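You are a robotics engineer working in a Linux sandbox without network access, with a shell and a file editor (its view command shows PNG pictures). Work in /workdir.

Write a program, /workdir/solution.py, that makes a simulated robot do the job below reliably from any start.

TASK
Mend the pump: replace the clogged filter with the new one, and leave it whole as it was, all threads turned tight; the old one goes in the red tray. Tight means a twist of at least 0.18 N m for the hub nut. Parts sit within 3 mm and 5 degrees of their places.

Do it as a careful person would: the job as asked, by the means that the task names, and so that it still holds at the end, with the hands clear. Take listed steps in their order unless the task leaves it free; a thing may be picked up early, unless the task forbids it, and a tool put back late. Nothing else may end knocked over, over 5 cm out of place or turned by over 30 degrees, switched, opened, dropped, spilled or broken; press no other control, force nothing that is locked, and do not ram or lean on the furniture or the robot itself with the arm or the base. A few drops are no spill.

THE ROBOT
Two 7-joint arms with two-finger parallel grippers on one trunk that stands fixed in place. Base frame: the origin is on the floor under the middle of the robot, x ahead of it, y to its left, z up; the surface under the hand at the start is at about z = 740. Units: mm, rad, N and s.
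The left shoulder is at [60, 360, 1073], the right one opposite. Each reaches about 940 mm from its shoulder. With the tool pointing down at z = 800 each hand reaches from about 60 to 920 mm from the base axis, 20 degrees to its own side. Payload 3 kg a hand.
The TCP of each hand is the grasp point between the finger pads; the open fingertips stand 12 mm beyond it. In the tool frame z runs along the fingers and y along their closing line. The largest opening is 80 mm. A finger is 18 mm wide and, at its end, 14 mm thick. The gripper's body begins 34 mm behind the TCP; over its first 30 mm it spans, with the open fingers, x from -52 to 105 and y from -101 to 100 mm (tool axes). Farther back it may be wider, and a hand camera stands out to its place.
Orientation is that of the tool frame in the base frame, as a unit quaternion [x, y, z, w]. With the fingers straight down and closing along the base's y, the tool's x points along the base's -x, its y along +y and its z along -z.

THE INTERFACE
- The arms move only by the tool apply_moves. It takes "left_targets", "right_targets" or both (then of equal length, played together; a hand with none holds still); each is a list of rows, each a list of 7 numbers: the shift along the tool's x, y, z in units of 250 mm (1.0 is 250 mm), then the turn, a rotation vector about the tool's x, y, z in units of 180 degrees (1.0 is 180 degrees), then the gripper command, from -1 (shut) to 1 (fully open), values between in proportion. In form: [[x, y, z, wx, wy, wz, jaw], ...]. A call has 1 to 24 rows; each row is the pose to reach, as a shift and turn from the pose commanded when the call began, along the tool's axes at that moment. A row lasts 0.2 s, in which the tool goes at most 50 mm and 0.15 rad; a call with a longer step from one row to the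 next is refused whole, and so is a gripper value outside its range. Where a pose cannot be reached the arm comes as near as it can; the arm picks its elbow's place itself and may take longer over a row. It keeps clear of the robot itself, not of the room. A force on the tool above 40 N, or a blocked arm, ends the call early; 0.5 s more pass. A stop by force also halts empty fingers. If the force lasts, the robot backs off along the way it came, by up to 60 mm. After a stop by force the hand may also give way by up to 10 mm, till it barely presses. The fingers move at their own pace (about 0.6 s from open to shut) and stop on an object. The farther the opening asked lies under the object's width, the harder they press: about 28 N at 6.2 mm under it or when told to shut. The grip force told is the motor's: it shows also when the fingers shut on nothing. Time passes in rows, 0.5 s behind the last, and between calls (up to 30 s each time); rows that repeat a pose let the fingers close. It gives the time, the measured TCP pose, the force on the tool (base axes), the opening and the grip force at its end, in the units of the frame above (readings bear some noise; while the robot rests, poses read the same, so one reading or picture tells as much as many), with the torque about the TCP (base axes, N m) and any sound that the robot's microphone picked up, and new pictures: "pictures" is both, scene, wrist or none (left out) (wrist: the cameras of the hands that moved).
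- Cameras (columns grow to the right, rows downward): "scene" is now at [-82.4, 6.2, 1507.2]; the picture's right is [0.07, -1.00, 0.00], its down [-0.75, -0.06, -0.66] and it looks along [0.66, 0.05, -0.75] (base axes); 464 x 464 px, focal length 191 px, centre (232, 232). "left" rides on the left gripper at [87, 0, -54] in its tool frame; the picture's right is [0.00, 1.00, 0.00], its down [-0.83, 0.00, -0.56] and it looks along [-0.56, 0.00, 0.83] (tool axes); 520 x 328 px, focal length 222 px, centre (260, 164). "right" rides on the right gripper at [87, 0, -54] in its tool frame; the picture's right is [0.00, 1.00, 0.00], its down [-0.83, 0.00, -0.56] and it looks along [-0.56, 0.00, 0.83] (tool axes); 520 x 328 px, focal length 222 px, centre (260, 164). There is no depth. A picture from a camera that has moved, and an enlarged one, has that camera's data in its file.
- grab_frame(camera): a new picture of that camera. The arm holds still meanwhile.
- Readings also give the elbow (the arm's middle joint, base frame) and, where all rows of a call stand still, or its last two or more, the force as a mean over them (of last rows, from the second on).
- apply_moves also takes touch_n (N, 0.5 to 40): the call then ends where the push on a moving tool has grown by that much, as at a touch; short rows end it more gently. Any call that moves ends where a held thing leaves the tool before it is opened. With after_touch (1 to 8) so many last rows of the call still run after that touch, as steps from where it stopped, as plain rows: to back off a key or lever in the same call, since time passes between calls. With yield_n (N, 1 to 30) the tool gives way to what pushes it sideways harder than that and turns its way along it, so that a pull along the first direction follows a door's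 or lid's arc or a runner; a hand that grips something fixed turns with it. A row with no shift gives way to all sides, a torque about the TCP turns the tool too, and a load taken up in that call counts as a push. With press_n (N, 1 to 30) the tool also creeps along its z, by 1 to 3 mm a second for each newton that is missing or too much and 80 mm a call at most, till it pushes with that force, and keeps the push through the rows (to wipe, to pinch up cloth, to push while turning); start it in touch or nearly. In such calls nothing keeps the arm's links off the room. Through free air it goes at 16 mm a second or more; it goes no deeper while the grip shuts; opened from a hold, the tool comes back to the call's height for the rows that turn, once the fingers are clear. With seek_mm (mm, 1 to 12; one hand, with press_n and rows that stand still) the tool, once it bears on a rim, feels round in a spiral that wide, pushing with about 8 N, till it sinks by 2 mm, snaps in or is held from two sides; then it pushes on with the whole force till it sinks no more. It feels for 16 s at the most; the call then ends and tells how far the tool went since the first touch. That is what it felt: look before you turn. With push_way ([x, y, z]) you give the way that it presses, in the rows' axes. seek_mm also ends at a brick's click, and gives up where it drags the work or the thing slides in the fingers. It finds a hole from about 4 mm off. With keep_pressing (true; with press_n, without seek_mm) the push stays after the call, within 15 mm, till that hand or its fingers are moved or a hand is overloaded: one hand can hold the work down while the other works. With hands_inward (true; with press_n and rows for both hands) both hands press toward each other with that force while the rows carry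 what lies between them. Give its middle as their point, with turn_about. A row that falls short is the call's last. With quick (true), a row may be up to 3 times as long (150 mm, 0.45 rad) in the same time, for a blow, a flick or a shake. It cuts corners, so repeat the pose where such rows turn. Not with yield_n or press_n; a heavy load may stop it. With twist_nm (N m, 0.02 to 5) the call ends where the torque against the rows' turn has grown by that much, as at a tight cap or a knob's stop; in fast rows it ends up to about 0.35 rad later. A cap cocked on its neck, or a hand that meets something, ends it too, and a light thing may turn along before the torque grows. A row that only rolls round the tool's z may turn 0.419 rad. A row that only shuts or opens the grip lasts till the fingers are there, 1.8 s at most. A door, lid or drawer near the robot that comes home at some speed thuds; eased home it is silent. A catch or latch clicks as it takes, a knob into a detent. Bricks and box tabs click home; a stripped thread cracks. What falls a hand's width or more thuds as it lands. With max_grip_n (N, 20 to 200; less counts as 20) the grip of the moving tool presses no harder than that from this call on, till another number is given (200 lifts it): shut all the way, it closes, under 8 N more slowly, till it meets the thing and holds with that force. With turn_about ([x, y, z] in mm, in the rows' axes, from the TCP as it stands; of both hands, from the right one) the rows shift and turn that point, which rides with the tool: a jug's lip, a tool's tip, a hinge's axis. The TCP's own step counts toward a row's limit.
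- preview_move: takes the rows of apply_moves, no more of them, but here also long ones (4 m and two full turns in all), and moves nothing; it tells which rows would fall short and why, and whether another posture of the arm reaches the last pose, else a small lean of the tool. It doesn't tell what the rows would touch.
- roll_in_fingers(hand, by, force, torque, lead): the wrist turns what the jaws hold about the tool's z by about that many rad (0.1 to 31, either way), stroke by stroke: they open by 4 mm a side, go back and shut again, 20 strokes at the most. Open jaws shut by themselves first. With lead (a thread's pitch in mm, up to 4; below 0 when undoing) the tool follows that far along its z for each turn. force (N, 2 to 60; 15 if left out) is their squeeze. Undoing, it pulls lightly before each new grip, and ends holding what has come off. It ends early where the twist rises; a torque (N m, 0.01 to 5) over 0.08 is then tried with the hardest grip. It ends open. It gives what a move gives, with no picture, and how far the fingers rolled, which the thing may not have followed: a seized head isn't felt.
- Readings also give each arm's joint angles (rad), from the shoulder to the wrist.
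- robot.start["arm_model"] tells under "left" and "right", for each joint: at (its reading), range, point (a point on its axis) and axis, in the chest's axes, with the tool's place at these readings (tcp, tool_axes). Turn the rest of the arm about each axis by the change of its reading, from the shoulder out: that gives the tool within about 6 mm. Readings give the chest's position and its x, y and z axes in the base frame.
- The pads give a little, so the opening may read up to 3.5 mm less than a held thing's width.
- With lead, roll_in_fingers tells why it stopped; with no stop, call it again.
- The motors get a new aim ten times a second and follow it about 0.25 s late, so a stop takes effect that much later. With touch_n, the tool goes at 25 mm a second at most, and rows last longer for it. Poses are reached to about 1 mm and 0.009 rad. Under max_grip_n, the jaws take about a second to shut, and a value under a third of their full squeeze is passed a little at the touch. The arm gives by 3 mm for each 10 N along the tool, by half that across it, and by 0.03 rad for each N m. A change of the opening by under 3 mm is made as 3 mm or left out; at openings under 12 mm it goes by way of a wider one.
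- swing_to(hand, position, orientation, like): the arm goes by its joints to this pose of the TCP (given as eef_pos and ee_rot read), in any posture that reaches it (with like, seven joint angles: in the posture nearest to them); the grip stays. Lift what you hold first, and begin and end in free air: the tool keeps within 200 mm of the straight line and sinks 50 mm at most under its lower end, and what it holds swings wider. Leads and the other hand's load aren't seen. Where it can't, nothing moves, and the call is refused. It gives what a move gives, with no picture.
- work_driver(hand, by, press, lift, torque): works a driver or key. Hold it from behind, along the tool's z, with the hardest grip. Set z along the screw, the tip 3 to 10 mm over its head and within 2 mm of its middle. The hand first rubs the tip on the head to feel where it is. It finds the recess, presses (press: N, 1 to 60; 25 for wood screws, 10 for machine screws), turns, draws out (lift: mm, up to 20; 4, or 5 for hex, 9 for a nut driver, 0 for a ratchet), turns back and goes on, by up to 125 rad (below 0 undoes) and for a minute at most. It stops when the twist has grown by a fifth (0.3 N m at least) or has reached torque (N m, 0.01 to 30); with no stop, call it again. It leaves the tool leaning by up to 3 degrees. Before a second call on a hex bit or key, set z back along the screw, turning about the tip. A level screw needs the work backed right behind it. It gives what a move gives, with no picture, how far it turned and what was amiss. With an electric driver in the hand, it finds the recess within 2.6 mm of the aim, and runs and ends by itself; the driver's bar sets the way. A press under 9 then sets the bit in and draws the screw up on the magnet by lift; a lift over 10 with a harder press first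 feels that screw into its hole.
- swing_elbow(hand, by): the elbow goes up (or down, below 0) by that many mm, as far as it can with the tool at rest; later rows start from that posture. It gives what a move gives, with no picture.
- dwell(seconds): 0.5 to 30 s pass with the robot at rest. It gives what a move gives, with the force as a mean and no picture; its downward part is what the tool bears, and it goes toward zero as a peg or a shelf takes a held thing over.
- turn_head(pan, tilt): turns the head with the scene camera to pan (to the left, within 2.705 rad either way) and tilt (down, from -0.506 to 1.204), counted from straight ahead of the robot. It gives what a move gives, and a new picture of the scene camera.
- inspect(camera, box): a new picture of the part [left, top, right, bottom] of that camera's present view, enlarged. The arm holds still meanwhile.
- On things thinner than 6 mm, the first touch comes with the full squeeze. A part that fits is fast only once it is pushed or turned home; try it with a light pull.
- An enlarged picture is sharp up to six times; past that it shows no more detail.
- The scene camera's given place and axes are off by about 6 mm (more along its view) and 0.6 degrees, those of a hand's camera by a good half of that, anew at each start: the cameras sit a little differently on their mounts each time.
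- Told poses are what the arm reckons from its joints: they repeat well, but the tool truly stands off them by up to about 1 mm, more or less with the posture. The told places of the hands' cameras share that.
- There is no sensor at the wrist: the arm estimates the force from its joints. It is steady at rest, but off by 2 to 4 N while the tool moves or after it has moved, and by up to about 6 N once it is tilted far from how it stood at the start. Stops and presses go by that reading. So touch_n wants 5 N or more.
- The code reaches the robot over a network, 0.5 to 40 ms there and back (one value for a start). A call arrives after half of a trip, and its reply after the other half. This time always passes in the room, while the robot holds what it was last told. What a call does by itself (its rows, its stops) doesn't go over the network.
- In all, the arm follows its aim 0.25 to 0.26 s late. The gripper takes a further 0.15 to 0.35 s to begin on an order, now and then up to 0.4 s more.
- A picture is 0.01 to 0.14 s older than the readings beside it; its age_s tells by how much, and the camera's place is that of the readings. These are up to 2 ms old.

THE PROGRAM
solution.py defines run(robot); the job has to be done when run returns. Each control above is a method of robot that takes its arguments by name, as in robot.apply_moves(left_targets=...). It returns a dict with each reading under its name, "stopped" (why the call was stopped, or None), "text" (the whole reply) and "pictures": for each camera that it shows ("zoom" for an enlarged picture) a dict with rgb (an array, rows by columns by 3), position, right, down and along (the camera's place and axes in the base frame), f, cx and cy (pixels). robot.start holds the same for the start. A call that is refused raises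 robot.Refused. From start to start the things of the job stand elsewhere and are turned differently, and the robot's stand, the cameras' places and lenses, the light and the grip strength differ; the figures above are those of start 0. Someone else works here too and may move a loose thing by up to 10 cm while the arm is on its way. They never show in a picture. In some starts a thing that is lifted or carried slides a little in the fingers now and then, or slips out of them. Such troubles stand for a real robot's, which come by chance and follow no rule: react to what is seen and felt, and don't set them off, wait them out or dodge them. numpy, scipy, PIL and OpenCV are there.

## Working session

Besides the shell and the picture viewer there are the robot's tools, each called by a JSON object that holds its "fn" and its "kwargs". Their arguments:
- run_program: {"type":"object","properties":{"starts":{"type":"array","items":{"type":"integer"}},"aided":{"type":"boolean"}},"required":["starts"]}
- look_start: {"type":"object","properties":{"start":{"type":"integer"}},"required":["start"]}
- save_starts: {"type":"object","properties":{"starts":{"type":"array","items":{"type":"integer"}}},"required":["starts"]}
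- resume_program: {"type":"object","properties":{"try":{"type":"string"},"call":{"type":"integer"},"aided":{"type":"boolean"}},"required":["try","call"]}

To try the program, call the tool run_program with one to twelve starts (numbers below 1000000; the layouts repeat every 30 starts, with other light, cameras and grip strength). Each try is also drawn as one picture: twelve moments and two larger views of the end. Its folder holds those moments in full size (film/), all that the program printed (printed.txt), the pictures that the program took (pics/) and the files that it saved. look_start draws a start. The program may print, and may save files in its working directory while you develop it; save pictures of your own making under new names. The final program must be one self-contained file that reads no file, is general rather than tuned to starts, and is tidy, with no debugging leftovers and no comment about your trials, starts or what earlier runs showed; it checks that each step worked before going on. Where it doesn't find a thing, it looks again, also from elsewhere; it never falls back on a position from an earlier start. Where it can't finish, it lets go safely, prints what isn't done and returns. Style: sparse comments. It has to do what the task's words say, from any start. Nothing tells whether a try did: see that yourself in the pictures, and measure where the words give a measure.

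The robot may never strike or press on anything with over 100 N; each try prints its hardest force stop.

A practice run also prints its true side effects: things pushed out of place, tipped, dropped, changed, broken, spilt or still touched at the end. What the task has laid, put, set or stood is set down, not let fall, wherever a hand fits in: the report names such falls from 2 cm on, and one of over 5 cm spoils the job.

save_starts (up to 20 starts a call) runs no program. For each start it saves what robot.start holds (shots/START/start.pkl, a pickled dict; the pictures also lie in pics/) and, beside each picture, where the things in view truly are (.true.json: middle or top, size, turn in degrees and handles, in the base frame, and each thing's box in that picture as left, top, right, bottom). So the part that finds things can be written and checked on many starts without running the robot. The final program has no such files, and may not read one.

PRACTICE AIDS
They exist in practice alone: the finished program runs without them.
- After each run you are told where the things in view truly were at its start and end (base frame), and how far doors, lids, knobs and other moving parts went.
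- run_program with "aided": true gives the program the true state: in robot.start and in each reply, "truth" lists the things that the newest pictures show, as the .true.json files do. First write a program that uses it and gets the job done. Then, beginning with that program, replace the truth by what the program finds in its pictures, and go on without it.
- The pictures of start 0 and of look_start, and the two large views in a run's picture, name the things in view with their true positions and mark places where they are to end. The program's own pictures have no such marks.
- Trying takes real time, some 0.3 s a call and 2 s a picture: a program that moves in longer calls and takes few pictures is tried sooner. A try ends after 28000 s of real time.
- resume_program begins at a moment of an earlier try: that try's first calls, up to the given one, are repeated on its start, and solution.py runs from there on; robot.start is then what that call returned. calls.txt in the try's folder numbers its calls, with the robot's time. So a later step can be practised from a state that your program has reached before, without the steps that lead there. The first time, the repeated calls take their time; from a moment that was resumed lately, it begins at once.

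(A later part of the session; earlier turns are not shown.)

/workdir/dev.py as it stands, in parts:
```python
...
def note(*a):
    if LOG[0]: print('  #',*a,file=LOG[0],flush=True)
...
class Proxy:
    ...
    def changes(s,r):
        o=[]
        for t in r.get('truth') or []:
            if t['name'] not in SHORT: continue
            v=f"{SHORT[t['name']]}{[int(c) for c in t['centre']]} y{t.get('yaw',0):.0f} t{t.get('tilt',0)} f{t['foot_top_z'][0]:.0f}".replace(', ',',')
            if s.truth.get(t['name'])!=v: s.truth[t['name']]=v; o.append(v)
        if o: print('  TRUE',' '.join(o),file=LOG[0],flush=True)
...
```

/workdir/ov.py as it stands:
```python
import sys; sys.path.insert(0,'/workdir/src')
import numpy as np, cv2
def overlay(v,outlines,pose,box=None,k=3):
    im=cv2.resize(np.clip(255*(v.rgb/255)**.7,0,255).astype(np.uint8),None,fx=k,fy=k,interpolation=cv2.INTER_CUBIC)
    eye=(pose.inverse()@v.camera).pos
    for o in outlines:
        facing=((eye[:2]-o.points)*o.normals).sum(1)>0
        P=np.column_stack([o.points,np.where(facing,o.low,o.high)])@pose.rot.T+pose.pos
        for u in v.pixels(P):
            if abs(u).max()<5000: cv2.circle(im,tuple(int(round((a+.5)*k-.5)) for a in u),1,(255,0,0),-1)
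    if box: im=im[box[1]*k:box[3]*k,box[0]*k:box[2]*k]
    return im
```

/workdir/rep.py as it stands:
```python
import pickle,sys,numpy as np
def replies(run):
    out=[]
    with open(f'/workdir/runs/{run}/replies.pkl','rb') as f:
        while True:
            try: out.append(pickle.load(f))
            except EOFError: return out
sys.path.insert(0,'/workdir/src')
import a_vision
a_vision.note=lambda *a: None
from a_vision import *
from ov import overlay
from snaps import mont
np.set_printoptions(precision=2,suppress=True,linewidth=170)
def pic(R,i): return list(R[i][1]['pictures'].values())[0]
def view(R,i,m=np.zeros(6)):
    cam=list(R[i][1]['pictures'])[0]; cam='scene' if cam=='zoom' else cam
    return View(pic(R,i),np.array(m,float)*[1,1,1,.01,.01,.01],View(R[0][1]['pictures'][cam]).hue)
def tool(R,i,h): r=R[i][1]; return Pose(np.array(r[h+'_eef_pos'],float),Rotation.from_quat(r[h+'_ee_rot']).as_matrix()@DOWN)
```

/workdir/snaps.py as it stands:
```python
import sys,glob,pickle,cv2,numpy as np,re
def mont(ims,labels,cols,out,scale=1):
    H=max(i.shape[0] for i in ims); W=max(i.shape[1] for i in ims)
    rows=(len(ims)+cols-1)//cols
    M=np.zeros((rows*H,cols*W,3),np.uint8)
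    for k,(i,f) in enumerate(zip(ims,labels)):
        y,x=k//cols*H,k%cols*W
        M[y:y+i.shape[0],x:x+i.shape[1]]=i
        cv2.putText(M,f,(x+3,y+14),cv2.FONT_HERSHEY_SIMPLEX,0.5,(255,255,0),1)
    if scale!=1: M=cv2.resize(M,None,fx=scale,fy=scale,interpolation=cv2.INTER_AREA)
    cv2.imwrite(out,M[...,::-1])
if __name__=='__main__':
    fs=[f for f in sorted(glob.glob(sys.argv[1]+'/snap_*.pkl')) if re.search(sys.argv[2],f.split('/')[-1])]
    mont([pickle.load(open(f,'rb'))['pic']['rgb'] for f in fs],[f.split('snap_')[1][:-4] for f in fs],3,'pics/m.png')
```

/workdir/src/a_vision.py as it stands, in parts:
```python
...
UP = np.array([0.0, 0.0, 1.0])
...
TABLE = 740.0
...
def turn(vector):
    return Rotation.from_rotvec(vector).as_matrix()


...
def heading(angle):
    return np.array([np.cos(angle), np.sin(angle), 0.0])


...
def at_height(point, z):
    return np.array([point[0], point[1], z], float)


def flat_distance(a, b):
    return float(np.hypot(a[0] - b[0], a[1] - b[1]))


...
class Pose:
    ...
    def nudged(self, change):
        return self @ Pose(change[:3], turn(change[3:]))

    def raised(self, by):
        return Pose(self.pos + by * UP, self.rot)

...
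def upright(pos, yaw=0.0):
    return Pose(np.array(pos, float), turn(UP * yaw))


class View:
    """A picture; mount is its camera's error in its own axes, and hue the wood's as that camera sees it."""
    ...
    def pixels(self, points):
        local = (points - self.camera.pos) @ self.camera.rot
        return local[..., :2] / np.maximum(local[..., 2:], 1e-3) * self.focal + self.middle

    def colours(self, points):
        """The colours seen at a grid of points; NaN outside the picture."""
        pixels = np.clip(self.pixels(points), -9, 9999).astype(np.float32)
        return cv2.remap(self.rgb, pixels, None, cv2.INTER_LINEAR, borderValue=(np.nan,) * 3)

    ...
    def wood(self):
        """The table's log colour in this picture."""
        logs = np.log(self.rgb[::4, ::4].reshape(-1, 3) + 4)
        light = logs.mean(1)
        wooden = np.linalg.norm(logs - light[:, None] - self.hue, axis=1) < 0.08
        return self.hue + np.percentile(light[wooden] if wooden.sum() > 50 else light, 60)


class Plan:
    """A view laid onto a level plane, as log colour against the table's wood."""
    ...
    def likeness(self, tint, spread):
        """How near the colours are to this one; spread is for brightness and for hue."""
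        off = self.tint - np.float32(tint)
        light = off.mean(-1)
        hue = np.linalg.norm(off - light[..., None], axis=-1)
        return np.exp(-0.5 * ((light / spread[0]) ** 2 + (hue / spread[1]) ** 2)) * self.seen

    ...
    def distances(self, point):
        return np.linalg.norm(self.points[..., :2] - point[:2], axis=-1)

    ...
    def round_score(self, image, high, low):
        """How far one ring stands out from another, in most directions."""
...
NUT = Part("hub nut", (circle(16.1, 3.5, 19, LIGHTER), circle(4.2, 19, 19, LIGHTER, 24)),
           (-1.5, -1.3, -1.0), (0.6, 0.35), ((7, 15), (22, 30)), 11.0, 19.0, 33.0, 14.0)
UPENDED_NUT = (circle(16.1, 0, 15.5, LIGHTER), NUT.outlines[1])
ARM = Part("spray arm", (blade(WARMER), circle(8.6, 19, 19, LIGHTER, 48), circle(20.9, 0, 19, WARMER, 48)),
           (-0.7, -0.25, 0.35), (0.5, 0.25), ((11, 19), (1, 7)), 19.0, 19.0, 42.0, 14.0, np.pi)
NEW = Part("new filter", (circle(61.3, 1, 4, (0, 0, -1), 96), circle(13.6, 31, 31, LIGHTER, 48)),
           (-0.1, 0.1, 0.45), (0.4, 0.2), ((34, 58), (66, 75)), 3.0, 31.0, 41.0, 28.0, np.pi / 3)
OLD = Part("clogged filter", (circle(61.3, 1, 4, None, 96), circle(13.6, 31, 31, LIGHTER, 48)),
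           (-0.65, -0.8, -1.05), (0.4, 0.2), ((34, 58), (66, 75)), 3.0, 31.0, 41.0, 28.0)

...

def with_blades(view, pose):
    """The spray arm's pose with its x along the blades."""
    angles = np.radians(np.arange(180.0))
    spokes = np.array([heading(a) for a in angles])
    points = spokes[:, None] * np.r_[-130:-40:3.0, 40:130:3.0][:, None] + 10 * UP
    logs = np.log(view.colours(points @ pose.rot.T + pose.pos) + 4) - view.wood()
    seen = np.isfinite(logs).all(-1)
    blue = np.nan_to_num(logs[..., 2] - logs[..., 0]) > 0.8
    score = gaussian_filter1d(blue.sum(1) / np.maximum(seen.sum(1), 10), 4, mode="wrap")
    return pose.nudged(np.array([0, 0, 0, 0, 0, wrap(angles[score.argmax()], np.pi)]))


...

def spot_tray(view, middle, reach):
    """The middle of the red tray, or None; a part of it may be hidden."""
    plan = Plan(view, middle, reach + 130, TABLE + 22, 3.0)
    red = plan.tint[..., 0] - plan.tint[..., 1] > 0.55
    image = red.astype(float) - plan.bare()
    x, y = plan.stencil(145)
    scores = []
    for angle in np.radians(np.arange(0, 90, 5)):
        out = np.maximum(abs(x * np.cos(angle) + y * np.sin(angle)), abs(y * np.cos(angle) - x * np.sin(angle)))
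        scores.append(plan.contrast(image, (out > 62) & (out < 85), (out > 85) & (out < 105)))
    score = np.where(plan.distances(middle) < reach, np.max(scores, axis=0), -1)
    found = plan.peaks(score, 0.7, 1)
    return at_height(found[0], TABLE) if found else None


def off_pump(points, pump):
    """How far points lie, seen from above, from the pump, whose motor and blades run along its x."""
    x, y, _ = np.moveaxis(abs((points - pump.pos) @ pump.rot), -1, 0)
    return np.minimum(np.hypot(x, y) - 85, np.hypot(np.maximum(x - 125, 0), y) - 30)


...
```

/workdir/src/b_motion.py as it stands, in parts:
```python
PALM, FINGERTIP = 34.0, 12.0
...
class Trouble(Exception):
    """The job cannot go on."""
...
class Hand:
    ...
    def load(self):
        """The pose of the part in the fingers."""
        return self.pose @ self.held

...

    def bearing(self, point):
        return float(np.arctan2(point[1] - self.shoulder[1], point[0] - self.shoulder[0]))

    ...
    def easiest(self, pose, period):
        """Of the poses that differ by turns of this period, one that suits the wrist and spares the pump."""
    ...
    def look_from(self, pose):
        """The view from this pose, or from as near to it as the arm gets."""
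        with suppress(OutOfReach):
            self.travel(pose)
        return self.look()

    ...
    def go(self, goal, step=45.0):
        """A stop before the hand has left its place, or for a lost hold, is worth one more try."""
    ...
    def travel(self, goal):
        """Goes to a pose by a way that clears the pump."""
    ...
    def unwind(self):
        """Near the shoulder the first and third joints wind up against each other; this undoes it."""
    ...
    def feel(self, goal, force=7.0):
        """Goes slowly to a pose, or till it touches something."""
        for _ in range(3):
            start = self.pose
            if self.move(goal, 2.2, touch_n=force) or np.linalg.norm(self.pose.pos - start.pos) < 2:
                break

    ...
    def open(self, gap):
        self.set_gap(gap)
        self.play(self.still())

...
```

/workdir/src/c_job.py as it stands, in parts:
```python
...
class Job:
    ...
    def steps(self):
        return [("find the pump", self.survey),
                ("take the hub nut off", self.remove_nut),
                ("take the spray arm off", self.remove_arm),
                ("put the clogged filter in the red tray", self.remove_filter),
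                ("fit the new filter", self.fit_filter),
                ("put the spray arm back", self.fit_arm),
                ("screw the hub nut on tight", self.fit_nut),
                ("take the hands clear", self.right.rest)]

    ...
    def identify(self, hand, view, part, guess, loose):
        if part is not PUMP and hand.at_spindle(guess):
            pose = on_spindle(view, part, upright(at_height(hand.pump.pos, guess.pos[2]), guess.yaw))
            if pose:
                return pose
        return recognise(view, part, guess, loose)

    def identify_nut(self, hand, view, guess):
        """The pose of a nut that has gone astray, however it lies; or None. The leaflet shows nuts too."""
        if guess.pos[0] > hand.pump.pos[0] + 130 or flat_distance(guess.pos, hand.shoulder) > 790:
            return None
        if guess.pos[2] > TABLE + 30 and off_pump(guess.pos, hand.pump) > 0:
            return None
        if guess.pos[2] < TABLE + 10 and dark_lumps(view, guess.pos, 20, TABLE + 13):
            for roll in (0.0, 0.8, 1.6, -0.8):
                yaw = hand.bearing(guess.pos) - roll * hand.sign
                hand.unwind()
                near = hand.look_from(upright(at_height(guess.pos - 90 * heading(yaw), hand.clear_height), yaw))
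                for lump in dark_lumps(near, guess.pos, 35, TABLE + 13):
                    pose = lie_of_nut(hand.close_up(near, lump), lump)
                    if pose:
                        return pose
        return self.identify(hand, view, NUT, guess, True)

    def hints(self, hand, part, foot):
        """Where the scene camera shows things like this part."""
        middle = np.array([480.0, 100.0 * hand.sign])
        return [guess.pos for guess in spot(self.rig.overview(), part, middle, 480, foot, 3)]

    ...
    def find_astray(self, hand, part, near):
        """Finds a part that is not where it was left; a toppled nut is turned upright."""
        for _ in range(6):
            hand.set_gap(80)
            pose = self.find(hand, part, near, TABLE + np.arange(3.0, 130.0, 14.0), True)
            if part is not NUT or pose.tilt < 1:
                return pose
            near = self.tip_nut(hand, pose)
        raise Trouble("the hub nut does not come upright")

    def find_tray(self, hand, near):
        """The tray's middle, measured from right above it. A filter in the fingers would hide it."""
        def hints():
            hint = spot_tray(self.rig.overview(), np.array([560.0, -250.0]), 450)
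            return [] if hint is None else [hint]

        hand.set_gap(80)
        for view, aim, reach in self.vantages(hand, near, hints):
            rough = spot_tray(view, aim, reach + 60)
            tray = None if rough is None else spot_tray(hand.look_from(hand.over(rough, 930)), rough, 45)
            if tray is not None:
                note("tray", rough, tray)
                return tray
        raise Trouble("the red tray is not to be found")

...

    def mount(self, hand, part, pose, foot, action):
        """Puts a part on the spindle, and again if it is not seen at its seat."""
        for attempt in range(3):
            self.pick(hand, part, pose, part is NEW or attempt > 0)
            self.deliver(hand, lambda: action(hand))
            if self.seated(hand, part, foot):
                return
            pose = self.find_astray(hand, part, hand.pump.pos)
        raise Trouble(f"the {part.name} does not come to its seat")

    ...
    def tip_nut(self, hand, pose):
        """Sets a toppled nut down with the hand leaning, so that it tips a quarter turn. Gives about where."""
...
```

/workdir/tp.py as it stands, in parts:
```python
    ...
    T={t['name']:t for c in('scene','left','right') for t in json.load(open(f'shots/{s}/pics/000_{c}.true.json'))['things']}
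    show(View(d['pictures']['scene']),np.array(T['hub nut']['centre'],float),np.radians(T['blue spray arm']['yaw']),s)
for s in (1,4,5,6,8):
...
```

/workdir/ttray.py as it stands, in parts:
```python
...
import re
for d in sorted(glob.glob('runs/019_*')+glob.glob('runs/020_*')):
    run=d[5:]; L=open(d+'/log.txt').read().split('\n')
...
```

```bash
cd /workdir && python3 - <<'E'
def edit(p,pairs):
    s=open(p).read()
    for a,b in pairs:
        assert s.count(a)==1,a
        s=s.replace(a,b)
    open(p,'w').write(s)
edit('src/a_vision.py',[('''def spot_tray(view''','''def blue_bar(view, middle, reach):
    """The pose of a long patch with the spray arm's colour, and the patch's points in that frame; or Nones."""
    plan = Plan(view, middle, reach + 150, TABLE + ARM.width / 2, 1.0)
    _, labels, stats, _ = cv2.connectedComponentsWithStats(np.uint8(plan.tint[..., 2] - plan.tint[..., 0] > 0.8))
    for label in 1 + np.flatnonzero(stats[1:, cv2.CC_STAT_AREA] > 1200):
        points = plan.points[labels == label]
        x, y, *through = cv2.fitLine(np.float32(points[:, :2]), cv2.DIST_WELSCH, 8, 0.01, 0.001).ravel()
        bar = upright(at_height(through, points[0, 2]), np.arctan2(y, x))
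        points = (points - bar.pos) @ bar.rot
        length, width, _ = np.ptp(points, axis=0)
        if flat_distance(bar.pos, middle) < reach and 150 < length < 380 and width < 70:
            return bar, points
    return None, None


def arm_on_edge(view, near):
    """The pose of a spray arm that stands on its edge under the camera, or None. The hub juts out of its top."""
    bar, points = blue_bar(view, near, 80)
    if bar is None or np.percentile(abs(points[:, 1]), 75) > 7.5:
        return None
    side = np.sign((points[:, 1] ** 5).sum())
    hub = points[np.argsort(-side * points[:, 1])[:100]]
    note("edge", bar.pos, np.percentile(abs(points[:, 1]), 75), np.sort(points[:, 1])[[50, -50]], np.median(hub, axis=0))
    return bar.nudged(np.array([np.median(hub[:, 0]), -7 * side, 0, -side * np.pi / 2, 0, 0]))


def spot_tray(view''')])
edit('src/c_job.py',[('''    def hints(self, hand, part, foot):''','''    def find_arm_on_edge(self, hand, view, aim, reach):
        bar, _ = blue_bar(view, aim, reach + 60)
        if bar is None or not hand.may_fetch(bar.pos):
            return None
        hand.unwind()
        return arm_on_edge(hand.look_from(hand.easiest(bar, np.pi).raised(hand.clear_height - bar.pos[2])), bar.pos)

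    def hints(self, hand, part, foot):'''),
('''        if guess.pos[0] > hand.pump.pos[0] + 130 or flat_distance(guess.pos, hand.shoulder) > 790:
            return None
        if guess.pos[2] > TABLE + 30 and off_pump(guess.pos, hand.pump) > 0:
            return None
''','''        if not hand.may_fetch(guess.pos) or guess.pos[2] > TABLE + 30 and off_pump(guess.pos, hand.pump) > 0:
            return None
'''),
('''                    if pose:
                        return pose
        raise Trouble(f"the {part.name} is not to be found")
''','''                    if pose:
                        return pose
            pose = part is ARM and self.find_arm_on_edge(hand, view, aim, reach)
            if pose:
                return pose
        raise Trouble(f"the {part.name} is not to be found")
'''),
('''a toppled nut is turned upright."""''','''a toppled one is turned upright."""'''),
('''            if part is not NUT or pose.tilt < 1:
                return pose
            near = self.tip_nut(hand, pose)
        raise Trouble("the hub nut does not come upright")
''','''            if pose.tilt < 1:
                return pose
            near = self.tip_nut(hand, pose) if part is NUT else self.tip_arm(hand, pose)
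        raise Trouble(f"the {part.name} does not come upright")
'''),
('''    def mount(self, hand, part, pose, foot, action):''','''    def tip_arm(self, hand, pose):
        """Pushes a spray arm that stands on its edge over onto its underside. Gives about where it then lies."""
        along = np.arctan2(pose.rot[1, 0], pose.rot[0, 0])
        astride = hand.easiest(upright(at_height(pose.along(-8).pos, TABLE + 33 + FINGERTIP), along), np.pi)
        hand.travel(astride.raised(25))
        hand.feel(astride)
        hand.feel(Pose(astride.pos - 40 * pose.axis, astride.rot))
        hand.go(hand.pose.raised(30), 8.0)
        return pose.along(-20).pos

    def mount(self, hand, part, pose, foot, action):''')])
edit('src/b_motion.py',[('''    def bearing(self, point):''','''    def may_fetch(self, point):
        """Whether the point is within reach and short of the leaflet, whose pictures look like the parts."""
        return point[0] < self.pump.pos[0] + 130 and flat_distance(point, self.shoulder) < 790

    def bearing(self, point):''')])
E
cat > t1.py <<'E'
from rep import *
a_vision.note=print
R=replies('026_start24'); M=[-0.86,-0.57,-6.28,-0.53,0.1,0.28]
for i in (166,169,174,183,185,188,190,192,194,196,198,206):
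    v=view(R,i,M); b,p=blue_bar(v,np.array([310,-100,0]),120)
    print(i,v.camera.pos,b and (b.pos,np.degrees(b.yaw),np.ptp(p,axis=0),np.percentile(abs(p[:,1]),75)))
    e=arm_on_edge(v,np.array([310,-100,0]))
    if e: print('   ->',e.pos,e.axis,e.tilt)
E
python3 t1.py
```

```text
166 [ 296.72 -238.62  873.45] None
169 [ 267.61 -213.11  959.37] None
174 [ 257.76 -174.26  868.27] None
183 [ 247.76 -167.66  959.59] None
185 [ 207.92 -207.2  1057.75] (array([ 258.3 , -137.42,  761.  ]), np.float64(37.6684761971474), array([163.76,  15.72,   0.  ]), np.float64(4.070222837765046))
edge [ 258.3  -137.42  761.  ] 4.070222837765046 [-6.39  5.26] [65.52 -6.41  0.  ]
   -> [305.88 -91.84 761.  ] [ 0.61 -0.79  0.  ] 1.5707963267948963
188 [ 557.96 -100.2  1018.49] None
190 [ 219.95 -205.86 1018.95] (array([ 259.42, -135.64,  761.  ]), np.float64(37.378193157421855), array([167.84,  18.04,   0.  ]), np.float64(4.374999712344818))
edge [ 259.42 -135.64  761.  ] 4.374999712344818 [-7.38  5.68] [61.88 -7.41  0.  ]
   -> [304.34 -92.51 761.  ] [ 0.61 -0.79  0.  ] 1.5707963267948963
192 [ 256.53 -170.69 1019.08] None
194 [ 422.1   -97.36 1079.68] None
196 [ 390.49 -320.14 1078.84] None
198 [ 263.13 -234.94 1078.36] None
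206 [ 304.99  -28.82 1080.07] None
```

```bash
cd /workdir && cat > t2.py <<'E'
from rep import *
from PIL import Image
R=replies('026_start24'); M=[-0.86,-0.57,-6.28,-0.53,0.1,0.28]
ims=[];ms=[]
for i in (169,183,185,194):
    v=view(R,i,M); P=Plan(v,np.array([310,-100,0]),190,761,1.0)
    b=P.tint[...,2]-P.tint[...,0]
    ims.append(np.nan_to_num(v.colours(P.points)).astype(np.uint8))
    ms.append(cv2.applyColorMap(np.uint8(np.clip(b/1.28,0,1)*255),cv2.COLORMAP_JET)[...,::-1])
    print(v.wood(),np.percentile(b[b>0.6],[10,50,90]))
Image.fromarray(np.vstack([np.hstack(ims),np.hstack(ms)])).save('t.png')
E
python3 t2.py
```

```text
[5.26 5.12 4.85] [0.72 0.79 0.84]
[5.12 4.98 4.71] [0.71 0.79 0.85]
[5.25 5.11 4.84] [0.68 0.78 0.84]
[5.25 5.11 4.84] [0.69 0.8  0.82]
```

View /workdir/t.png

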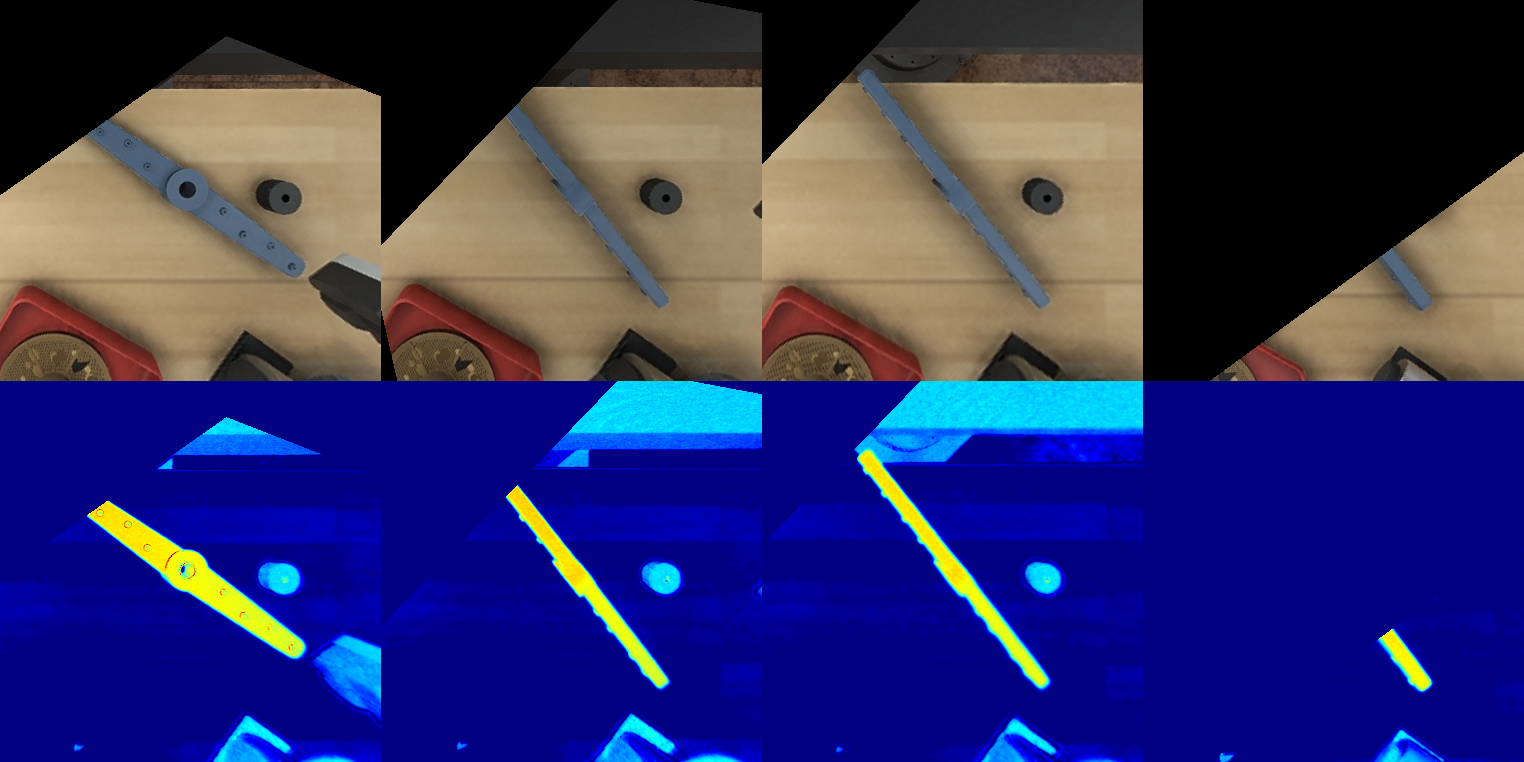

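```bash
cd /workdir && cat > t3.py <<'E'
import glob,re,os
from rep import *
def first(run,n):
    out=[]
    with open(f'/workdir/runs/{run}/replies.pkl','rb') as f:
        for _ in range(n): out.append(pickle.load(f))
    return out
rows=[]
for d in sorted(glob.glob('runs/01[789]_*')+glob.glob('runs/020_*')+glob.glob('runs/026_*')):
    run=d[5:]; L=open(d+'/log.txt').read().split('\n')
    k=[int(l.split()[0]) for l in L if 'grab_frame right' in l and 'calibrate>look' in l][:5]
    m=[l for l in L if '# measure' in l][0]; g=re.findall(r'\[([^\]]*)\]',m); P=np.array([float(x) for x in g[0].split()]); M=[float(x) for x in g[1].split()]
    R=first(run,k[-1]+1)
    yaw=np.radians([t for t in R[k[2]][1]['truth'] if 'arm' in t['name']][0]['yaw'])
    o=[]
    for i in k:
        v=view(R,i,M)
        pts=(P+[0,0,39])+heading(yaw)*np.r_[-120:-40:3.0,40:120:3.0][:,None]
        t=np.log(v.colours(pts[None])[0]+4)-v.wood(); a=np.nanmedian(t[:,2]-t[:,0])
        pts=P+np.array([heading(x) for x in np.arange(0,6.28,.1)])*68
        t=np.log(v.colours(pts[None])[0]+4)-v.wood(); b=np.nanmedian(t[:,2]-t[:,0])
        o.append((a,b))
    o=np.array(o); w=v.hue[0]-v.hue[2]
    rows.append((o[:,0].min(),o[:,0].max(),o[:,1].max(),w,run))
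for r in sorted(rows): print('%.2f %.2f grey %.2f wood %.2f %s'%r)
E
python3 t3.py | awk 'NR<=14 || NR%3==0'
```

```text
Traceback (most recent call last):
  File "/workdir/t3.py", line 12, in <module>
    m=[l for l in L if '# measure' in l][0]; g=re.findall(r'\[([^\]]*)\]',m); P=np.array([float(x) for x in g[0].split()]); M=[float(x) for x in g[1].split()]
      ~~~~~~~~~~~~~~~~~~~~~~~~~~~~~~~~~~^^^
IndexError: list index out of range
```

```bash
cd /workdir && sed -i "s/^    m=\[l for l in L if '# measure' in l\]\[0\]; /    if not any('# measure' in l for l in L) or len(k)<5: continue\n    m=[l for l in L if '# measure' in l][0]; /" t3.py && python3 t3.py 2>&1 | awk 'NR<=14 || NR%3==0'
```

```text
0.70 0.83 grey 0.49 wood 0.58 017_start4
0.70 0.83 grey 0.48 wood 0.48 018_start10
0.70 0.83 grey 0.52 wood 0.43 020_start21
0.71 0.82 grey 0.48 wood 0.43 018_start13
0.71 0.81 grey 0.48 wood 0.39 026_start28
0.71 0.82 grey 0.48 wood 0.43 019_start13
0.71 0.82 grey 0.50 wood 0.47 026_start3
0.71 0.81 grey 0.48 wood 0.39 020_start28
0.72 0.84 grey 0.50 wood 0.44 018_start7
0.72 0.83 grey 0.48 wood 0.37 019_start17
0.72 0.84 grey 0.50 wood 0.43 026_start0
0.72 0.81 grey 0.49 wood 0.44 020_start18
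0.73 0.84 grey 0.50 wood 0.44 017_start8
0.73 0.83 grey 0.49 wood 0.33 020_start22
0.73 0.85 grey 0.51 wood 0.44 019_start11
0.73 0.86 grey 0.52 wood 0.38 020_start27
0.74 0.84 grey 0.50 wood 0.50 020_start19
0.74 0.84 grey 0.51 wood 0.35 017_start1
0.75 0.82 grey 0.48 wood 0.41 020_start24
0.75 0.86 grey 0.51 wood 0.30 026_start29
0.76 0.84 grey 0.49 wood 0.50 020_start26
0.78 0.85 grey 0.51 wood 0.43 017_start5
0.80 0.85 grey 0.51 wood 0.44 020_start23
```

```bash
cd /workdir && cat > t4.py <<'E'
import glob,re,os
from rep import *
acc={}
def ring(v,c,r0,r1):
    pts=c+np.array([[heading(x)*r for r in np.linspace(r0,r1,5)] for x in np.arange(0,6.28,.1)])
    t=np.log(v.colours(pts)+4)-v.wood(); return np.nanmedian(t.reshape(-1,3),0)
for d in sorted(glob.glob('runs/019_*')+glob.glob('runs/020_*')+glob.glob('runs/026_*')):
    run=d[5:]; L=open(d+'/log.txt').read().split('\n'); R=replies(run)
    ms=[[float(x) for x in re.findall(r'\[([^\]]*)\]',m)[1].split()] for m in L if '# measure' in m]
    for j,l in enumerate(L):
        m=re.match(r'(\d+) grab_frame (\w+) .*pick>look$',l)
        if not m: continue
        n=[x for x in L[j+1:j+4] if '# pick' in x]
        if not n or 'None' in n[0]: continue
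        part=[p for p in (NUT,ARM,NEW,OLD) if p.name in n[0]][0]
        pos=np.array([float(x) for x in re.findall(r'\[([^\]]*)\]',n[0])[1].split(',')])
        v=view(R,int(m[1]),ms[m[2]=='left'])
        acc.setdefault(part.name,[]).append(ring(v,pos+UP*(part.face if part is not NUT else 19),*part.rings[0]))
    k=[int(l.split()[0]) for l in L if 'grab_frame right' in l and 'find_tray' in l]
    if k:
        v=view(R,k[-1],ms[0]); T=[t for t in R[k[-1]][1]['truth'] if t['name']=='red tray']
        if T: acc.setdefault('tray',[]).append(ring(v,at_height(T[0]['centre'],750),68,78))
    k=[int(l.split()[0]) for l in L if 'grab_frame right' in l and 'remove_filter' in l]
    for i in k[-1:]:
        v=view(R,i,ms[0]); T=[t for t in R[i][1]['truth'] if t['name']=='clogged filter']
        if T: acc.setdefault('old',[]).append(ring(v,at_height(T[0]['centre'],T[0]['foot_top_z'][0]+3),34,58))
for k,a in acc.items():
    a=np.array(a); print(k,len(a),np.nanmedian(a,0),np.nanmin(a,0),np.nanmax(a,0),'r-g',np.nanpercentile(a[:,0]-a[:,1],[0,50,100]))
E
python3 t4.py 2>&1 | tail
```

```text
new filter 26 [-0.04  0.14  0.42] [-0.12  0.06  0.34] [0.05 0.23 0.52] r-g [-0.19 -0.18 -0.17]
spray arm 23 [-0.68 -0.32  0.15] [-0.82 -0.41  0.07] [-0.59 -0.26  0.21] r-g [-0.41 -0.36 -0.32]
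hub nut 23 [-1.06 -0.9  -0.61] [-1.25 -1.11 -0.83] [-0.89 -0.73 -0.45] r-g [-0.18 -0.16 -0.15]
tray 25 [-0.43 -0.95 -0.91] [-0.6  -1.32 -1.14] [-0.24 -0.72 -0.63] r-g [0.19 0.59 0.78]
old 25 [-0.58 -0.62 -0.71] [-0.65 -0.7  -0.82] [-0.5  -0.55 -0.63] r-g [0.04 0.05 0.07]
clogged filter 2 [-0.58 -0.63 -0.71] [-0.59 -0.63 -0.72] [-0.58 -0.63 -0.71] r-g [0.05 0.05 0.05]
```

```bash
cd /workdir && cat > t5.py <<'E'
import glob,re,os
from rep import *
acc={}
def ring(v,c,r0,r1):
    pts=c+np.array([[heading(x)*r for r in np.linspace(r0,r1,5)] for x in np.arange(0,6.28,.1)])
    t=np.log(v.colours(pts)+4)-v.wood(); return np.nanmedian(t.reshape(-1,3),0)
for d in sorted(glob.glob('runs/019_*')+glob.glob('runs/020_*')+glob.glob('runs/026_*')):
    run=d[5:]; L=open(d+'/log.txt').read().split('\n'); R=replies(run)
    ms=[[float(x) for x in re.findall(r'\[([^\]]*)\]',m)[1].split()] for m in L if '# measure' in m]
    k=[int(l.split()[0]) for l in L if 'inspect scene' in l]
    for i in k[-1:]:
        v=view(R,i); T={t['name']:t for t in R[i][1]['truth']}
        for n,(r0,r1,dz) in {'blue spray arm':(8,14,8),'hub nut':(0,8,5),'new filter':(34,52,-12),'clogged filter':(34,52,-12),'red tray':(0,60,-8)}.items():
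            if n in T: acc.setdefault('scene '+n,[]).append(ring(v,np.array(T[n]['centre'])+UP*dz,r0,r1))
    if run.startswith('026'):
        k=[int(l.split()[0]) for l in L if 'grab_frame right' in l and 'find_tray>look_from' in l]
        for i in k:
            v=view(R,i,ms[0]); T=[t for t in R[i][1]['truth'] if t['name']=='red tray'][0]
            P=Plan(v,np.array(T['centre']),85,762); x=(P.points-T['centre'])@turn(UP*np.radians(T['yaw'])); o=abs(x[...,:2]).max(-1)
            print(run,np.percentile((P.tint[...,0]-P.tint[...,1])[(o>62)&(o<80)&P.seen],[5,25,50,75]),np.percentile((P.tint[...,0]-P.tint[...,1])[(o<62)&P.seen],[5,50,95]))
for k,a in acc.items():
    a=np.array(a); print(k,len(a),np.nanmedian(a,0),np.nanpercentile(a,15,0),np.nanpercentile(a,85,0),'r-g',np.nanpercentile(a[:,0]-a[:,1],[15,50,85]))
E
python3 t5.py 2>&1 | tail -22
```

```text
026_start0 [0.65 0.72 0.78 0.89] [0.71 0.79 0.86]
026_start0 [0.64 0.71 0.77 0.89] [0.01 0.08 0.83]
026_start2 [0.67 0.72 0.78 0.87] [0.72 0.8  0.87]
026_start2 [0.66 0.72 0.78 0.88] [0.03 0.07 0.87]
026_start23 [0.56 0.68 0.75 0.87] [0.68 0.81 0.91]
026_start23 [0.57 0.68 0.78 0.88] [0.02 0.06 0.9 ]
026_start24 [0.66 0.74 0.78 0.85] [0.72 0.79 0.85]
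026_start24 [0.64 0.72 0.77 0.85] [0.03 0.08 0.84]
026_start26 [0.67 0.73 0.79 0.86] [0.74 0.82 0.89]
026_start26 [0.65 0.72 0.78 0.86] [0.03 0.08 0.87]
026_start28 [0.65 0.71 0.79 0.88] [0.7  0.79 0.86]
026_start28 [0.64 0.71 0.77 0.87] [0.03 0.07 0.84]
026_start29 [0.65 0.72 0.77 0.83] [0.71 0.79 0.87]
026_start29 [0.65 0.71 0.76 0.82] [0.02 0.07 0.84]
026_start3 [0.66 0.72 0.8  0.87] [0.72 0.81 0.88]
026_start3 [0.66 0.72 0.79 0.86] [0.03 0.08 0.86]
scene blue spray arm 26 [-0.78 -0.46 -0.02] [-0.85 -0.51 -0.11] [-0.67 -0.37  0.04] r-g [-0.35 -0.33 -0.3 ]
scene hub nut 26 [-1.22 -1.08 -0.83] [-1.29 -1.17 -0.94] [-1.12 -0.97 -0.74] r-g [-0.15 -0.14 -0.09]
scene new filter 26 [-0.13  0.03  0.29] [-0.2  -0.03  0.24] [-0.06  0.11  0.38] r-g [-0.17 -0.17 -0.16]
scene clogged filter 26 [-0.62 -0.73 -0.83] [-0.71 -0.8  -0.92] [-0.57 -0.66 -0.74] r-g [0.08 0.1  0.15]
scene red tray 26 [-0.67 -0.79 -0.87] [-0.73 -0.88 -0.94] [-0.55 -0.7  -0.74] r-g [0.08 0.13 0.17]
```

```bash
cd /workdir && ls shots | tr '\n' ' '; ls shots/3 shots/3/pics; cat > t6.py <<'E'
import glob,json
from rep import *
acc={}
for d in sorted(glob.glob('shots/*')):
    S=pickle.load(open(d+'/start.pkl','rb'))
    for cam in ('scene','left','right'):
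        f=glob.glob(d+f'/**/*{cam}*.true.json',recursive=True)
        J=json.load(open(f[0])); J=J if isinstance(J,list) else J.get('things',J)
        T={t['name']:t for t in J}; v=View(S['pictures'][cam])
        if 'blue spray arm' in T:
            t=T['blue spray arm']; pts=np.array(t['centre'])+heading(np.radians(t['yaw']))*np.r_[-120:-40:3.0,40:120:3.0][:,None]
            c=np.log(v.colours(pts[None])[0]+4)-v.wood(); b=c[:,2]-c[:,0]
            if np.isfinite(b).sum()>20: acc.setdefault(cam,[]).append([*np.nanmedian(c,0),np.nanpercentile(b,75),v.hue[0]-v.hue[2]])
for k,a in acc.items(): print(k,len(a),np.percentile(a,[10,50,90],axis=0))
E
python3 t6.py 2>&1 | tail -12
```

```text
0 1 10 11 12 13 14 15 16 17 18 19 2 20 21 22 23 24 25 26 27 28 29 3 4 5 6 7 8 9 shots/3:
pics
start.pkl

shots/3/pics:
000_left.json
000_left.png
000_left.true.json
000_right.json
000_right.png
000_right.true.json
000_scene.json
000_scene.png
000_scene.true.json
scene 30 [[-0.88 -0.58 -0.19  0.67  0.33]
 [-0.78 -0.47 -0.03  0.79  0.42]
 [-0.71 -0.4   0.05  0.84  0.48]]
left 30 [[-0.88 -0.53 -0.07  0.79  0.37]
 [-0.8  -0.44  0.02  0.82  0.44]
 [-0.71 -0.38  0.08  0.86  0.5 ]]
right 29 [[-0.87 -0.53 -0.07  0.79  0.37]
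 [-0.75 -0.4   0.05  0.82  0.44]
 [-0.69 -0.36  0.11  0.85  0.49]]
```

```bash
cd /workdir && cat > t7.py <<'E'
import glob,re,os,dataclasses
from rep import *
new={'blue spray arm':(ARM,(-0.72,-0.37,0.09),(0.4,0.2)),'hub nut':(NUT,(-1.2,-1.05,-0.77),(0.45,0.25)),'new filter':(NEW,(-0.08,0.1,0.38),(0.4,0.2)),'clogged filter':(OLD,(-0.6,-0.68,-0.78),(0.35,0.15))}
acc={}
for d in sorted(glob.glob('runs/019_*')+glob.glob('runs/020_*')+glob.glob('runs/026_*'))[::2]:
    run=d[5:]; L=open(d+'/log.txt').read().split('\n'); R=replies(run)
    ms=[[float(x) for x in re.findall(r'\[([^\]]*)\]',m)[1].split()] for m in L if '# measure' in m]
    for l in L:
        m=re.match(r'(\d+) (grab_frame|inspect) (\w+) .*(look_from>look|overview)$',l)
        if not m: continue
        i=int(m[1]); cam=m[3]
        if cam=='left' and len(ms)<2: continue
        v=view(R,i,np.zeros(6) if cam=='scene' else ms[cam=='left'])
        for t in R[i][1]['truth']:
            if t['name'] not in new or t['tilt']>5 or t['foot_top_z'][0]>752: continue
            part,tint,spread=new[t['name']]; c=np.array(t['centre']); q=v.pixels(c)
            if not(40<q[0]<v.rgb.shape[1]-40 and 30<q[1]<v.rgb.shape[0]*(0.95 if cam=='scene' else 0.6)): continue
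            P=Plan(v,c,280,t['foot_top_z'][0]+part.face); D=P.distances(c); o=[]
            for tt,ss in((part.tint,part.spread),(tint,spread)):
                sc=P.round_score(P.likeness(tt,ss),*part.rings); o+=[sc[D<12].max(),sc[(D>40)&(D<200)].max()]
            acc.setdefault((cam=='scene',t['name']),[]).append(o)
for k,a in sorted(acc.items()): print(k,len(a),'p15',np.percentile(a,15,axis=0),'p50',np.median(a,0),'p85',np.percentile(a,85,axis=0))
E
python3 t7.py 2>&1 | tail -12
```

```text
(False, 'blue spray arm') 1 p15 [0.8  0.18 0.92 0.19] p50 [0.8  0.18 0.92 0.19] p85 [0.8  0.18 0.92 0.19]
(False, 'clogged filter') 8 p15 [0.45 0.1  0.79 0.15] p50 [0.53 0.11 0.86 0.17] p85 [0.56 0.15 0.91 0.19]
(False, 'hub nut') 3 p15 [0.74 0.34 0.75 0.31] p50 [0.75 0.34 0.86 0.35] p85 [0.76 0.41 0.87 0.36]
(False, 'new filter') 5 p15 [0.79 0.09 0.75 0.1 ] p50 [0.79 0.11 0.78 0.12] p85 [0.83 0.14 0.81 0.16]
(True, 'blue spray arm') 29 p15 [0.04 0.12 0.09 0.17] p50 [0.14 0.15 0.22 0.21] p85 [0.6  0.18 0.88 0.24]
(True, 'clogged filter') 13 p15 [0.35 0.13 0.52 0.14] p50 [0.56 0.17 0.81 0.16] p85 [0.59 0.25 0.85 0.39]
(True, 'hub nut') 42 p15 [0.56 0.16 0.57 0.21] p50 [0.71 0.32 0.74 0.27] p85 [0.75 0.49 0.8  0.37]
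(True, 'new filter') 52 p15 [0.67 0.12 0.62 0.12] p50 [0.7  0.14 0.65 0.15] p85 [0.73 0.23 0.72 0.24]
```

```bash
cd /workdir && cat > ed.py <<'E'
def edit(p,pairs):
    s=open(p).read()
    for a,b in pairs:
        assert s.count(a)==1,(s.count(a),a)
        s=s.replace(a,b)
    open(p,'w').write(s)
E
python3 - <<'E'
from ed import edit
edit('src/a_vision.py',[('(-1.5, -1.3, -1.0), (0.6, 0.35)','(-1.2, -1.05, -0.77), (0.45, 0.25)'),
('(-0.7, -0.25, 0.35), (0.5, 0.25)','(-0.72, -0.37, 0.09), (0.4, 0.2)'),
('(-0.65, -0.8, -1.05), (0.4, 0.2)','(-0.6, -0.68, -0.78), (0.35, 0.15)'),
('''    blue = np.nan_to_num(logs[..., 2] - logs[..., 0]) > 0.8
    score = gaussian_filter1d(blue.sum(1) /''','''    score = gaussian_filter1d(blue(np.nan_to_num(logs)).sum(1) /'''),
('np.uint8(plan.tint[..., 2] - plan.tint[..., 0] > 0.8)','np.uint8(blue(plan.tint))'),
('plan.tint[..., 1] > 0.55','plan.tint[..., 1] > 0.45'),
('''def with_blades(view''','''def blue(tint):
    """Tells the spray arm's colour from grey."""
    return tint[..., 2] - tint[..., 0] > 0.64


def with_blades(view''')])
E
python3 t1.py; grep -n "tint.mean(-1) < " src/a_vision.py; cat tn.py | head -30
```

```text
166 [ 296.72 -238.62  873.45] (array([ 312.14, -108.29,  761.  ]), np.float64(54.26205195547819), array([257.61,  44.47,   0.  ]), np.float64(9.85417126403523))
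169 [ 267.61 -213.11  959.37] (array([317.95, -92.63, 761.  ]), np.float64(54.826068486570335), array([253.03,  39.65,   0.  ]), np.float64(10.162933560071487))
174 [ 257.76 -174.26  868.27] (array([320.26, -87.52, 761.  ]), np.float64(54.645041152808325), array([224.16,  39.88,   0.  ]), np.float64(9.932248335767023))
183 [ 247.76 -167.66  959.59] (array([323.73, -86.08, 761.  ]), np.float64(38.110840228932446), array([246.35,  20.46,   0.  ]), np.float64(5.692047935664931))
edge [323.73 -86.08 761.  ] 5.692047935664931 [-10.07   7.79] [-18.46 -10.09   0.  ]
   -> [304.88 -91.97 761.  ] [ 0.62 -0.79  0.  ] 1.5707963267948963
185 [ 207.92 -207.2  1057.75] (array([ 305.17, -101.04,  761.  ]), np.float64(38.08551047239545), array([293.64,  19.27,   0.  ]), np.float64(5.358991870915851))
edge [ 305.17 -101.04  761.  ] 5.358991870915851 [-9.25  7.26] [ 5.38 -9.27  0.  ]
   -> [305.08 -92.21 761.  ] [ 0.62 -0.79  0.  ] 1.5707963267948963
188 [ 557.96 -100.2  1018.49] None
190 [ 219.95 -205.86 1018.95] (array([ 304.72, -100.72,  761.  ]), np.float64(37.97315044545415), array([292.31,  20.3 ,   0.  ]), np.float64(5.527220413838931))
edge [ 304.72 -100.72  761.  ] 5.527220413838931 [-9.72  7.61] [ 1.17 -9.72  0.  ]
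   -> [301.34 -94.48 761.  ] [ 0.62 -0.79  0.  ] 1.5707963267948963
192 [ 256.53 -170.69 1019.08] (array([325.39, -84.76, 761.  ]), np.float64(38.043402356162325), array([243.1 ,  20.17,   0.  ]), np.float64(5.558716160048404))
edge [325.39 -84.76 761.  ] 5.558716160048404 [-9.71  7.52] [-20.96  -9.72   0.  ]
   -> [304.57 -92.17 761.  ] [ 0.62 -0.79  0.  ] 1.5707963267948963
194 [ 422.1   -97.36 1079.68] None
196 [ 390.49 -320.14 1078.84] None
198 [ 263.13 -234.94 1078.36] (array([315.54, -90.69, 761.  ]), np.float64(37.339308890476964), array([265.49,  26.36,   0.  ]), np.float64(5.751781695295079))
edge [315.54 -90.69 761.  ] 5.751781695295079 [-10.59   8.53] [-12.62 -10.61   0.  ]
   -> [301.27 -92.78 761.  ] [ 0.61 -0.8   0.  ] 1.5707963267948963
206 [ 304.99  -28.82 1080.07] None
424:    _, _, stats, centres = cv2.connectedComponentsWithStats((plan.tint.mean(-1) < -0.8).astype(np.uint8))
import sys,time
from rep import *
M=np.array([1.38,1.85,4.29,.0031,-.0034,.0014]); hue=View(replies('020_start21')[0][1]['pictures']['right']).hue
last=[]
a_vision.note=lambda *a: last.append(a)
for run in sys.argv[1:]:
  R=replies(run)
  for i,(n,r) in enumerate(R):
    if n=='inspect' and R[i-1][0]=='grab_frame' and r['pictures']['zoom']['rgb'].shape[0]==328:
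        t=[t for t in R[i-1][1]['truth'] if t['name']=='hub nut']
        if not t: continue
        t=t[0]; c=np.array(t['centre'])
        w=View(pic(R,i-1),M,hue); v=View(pic(R,i),M,hue)
        if np.abs(v.pixels(c)-[260,164]).max()>130: continue
        b=[upright(x) for x in dark_lumps(w,c,35,TABLE+13)]
        if not b: print(i,'no blob'); continue
        p=lie_of_nut(v,b[0].pos); e=v.camera.pos-c
        print(i,'tilt',t['tilt'],'from %.0f'%np.degrees(np.arctan2(e[1],e[0])),'blob',(b[0].pos-c)[:2],last[-1][4][:4],p and f"{p.along(9.5).pos-c} t{np.degrees(p.tilt):.0f} a{np.degrees(np.arctan2(p.axis[1],p.axis[0])):.0f}")
```

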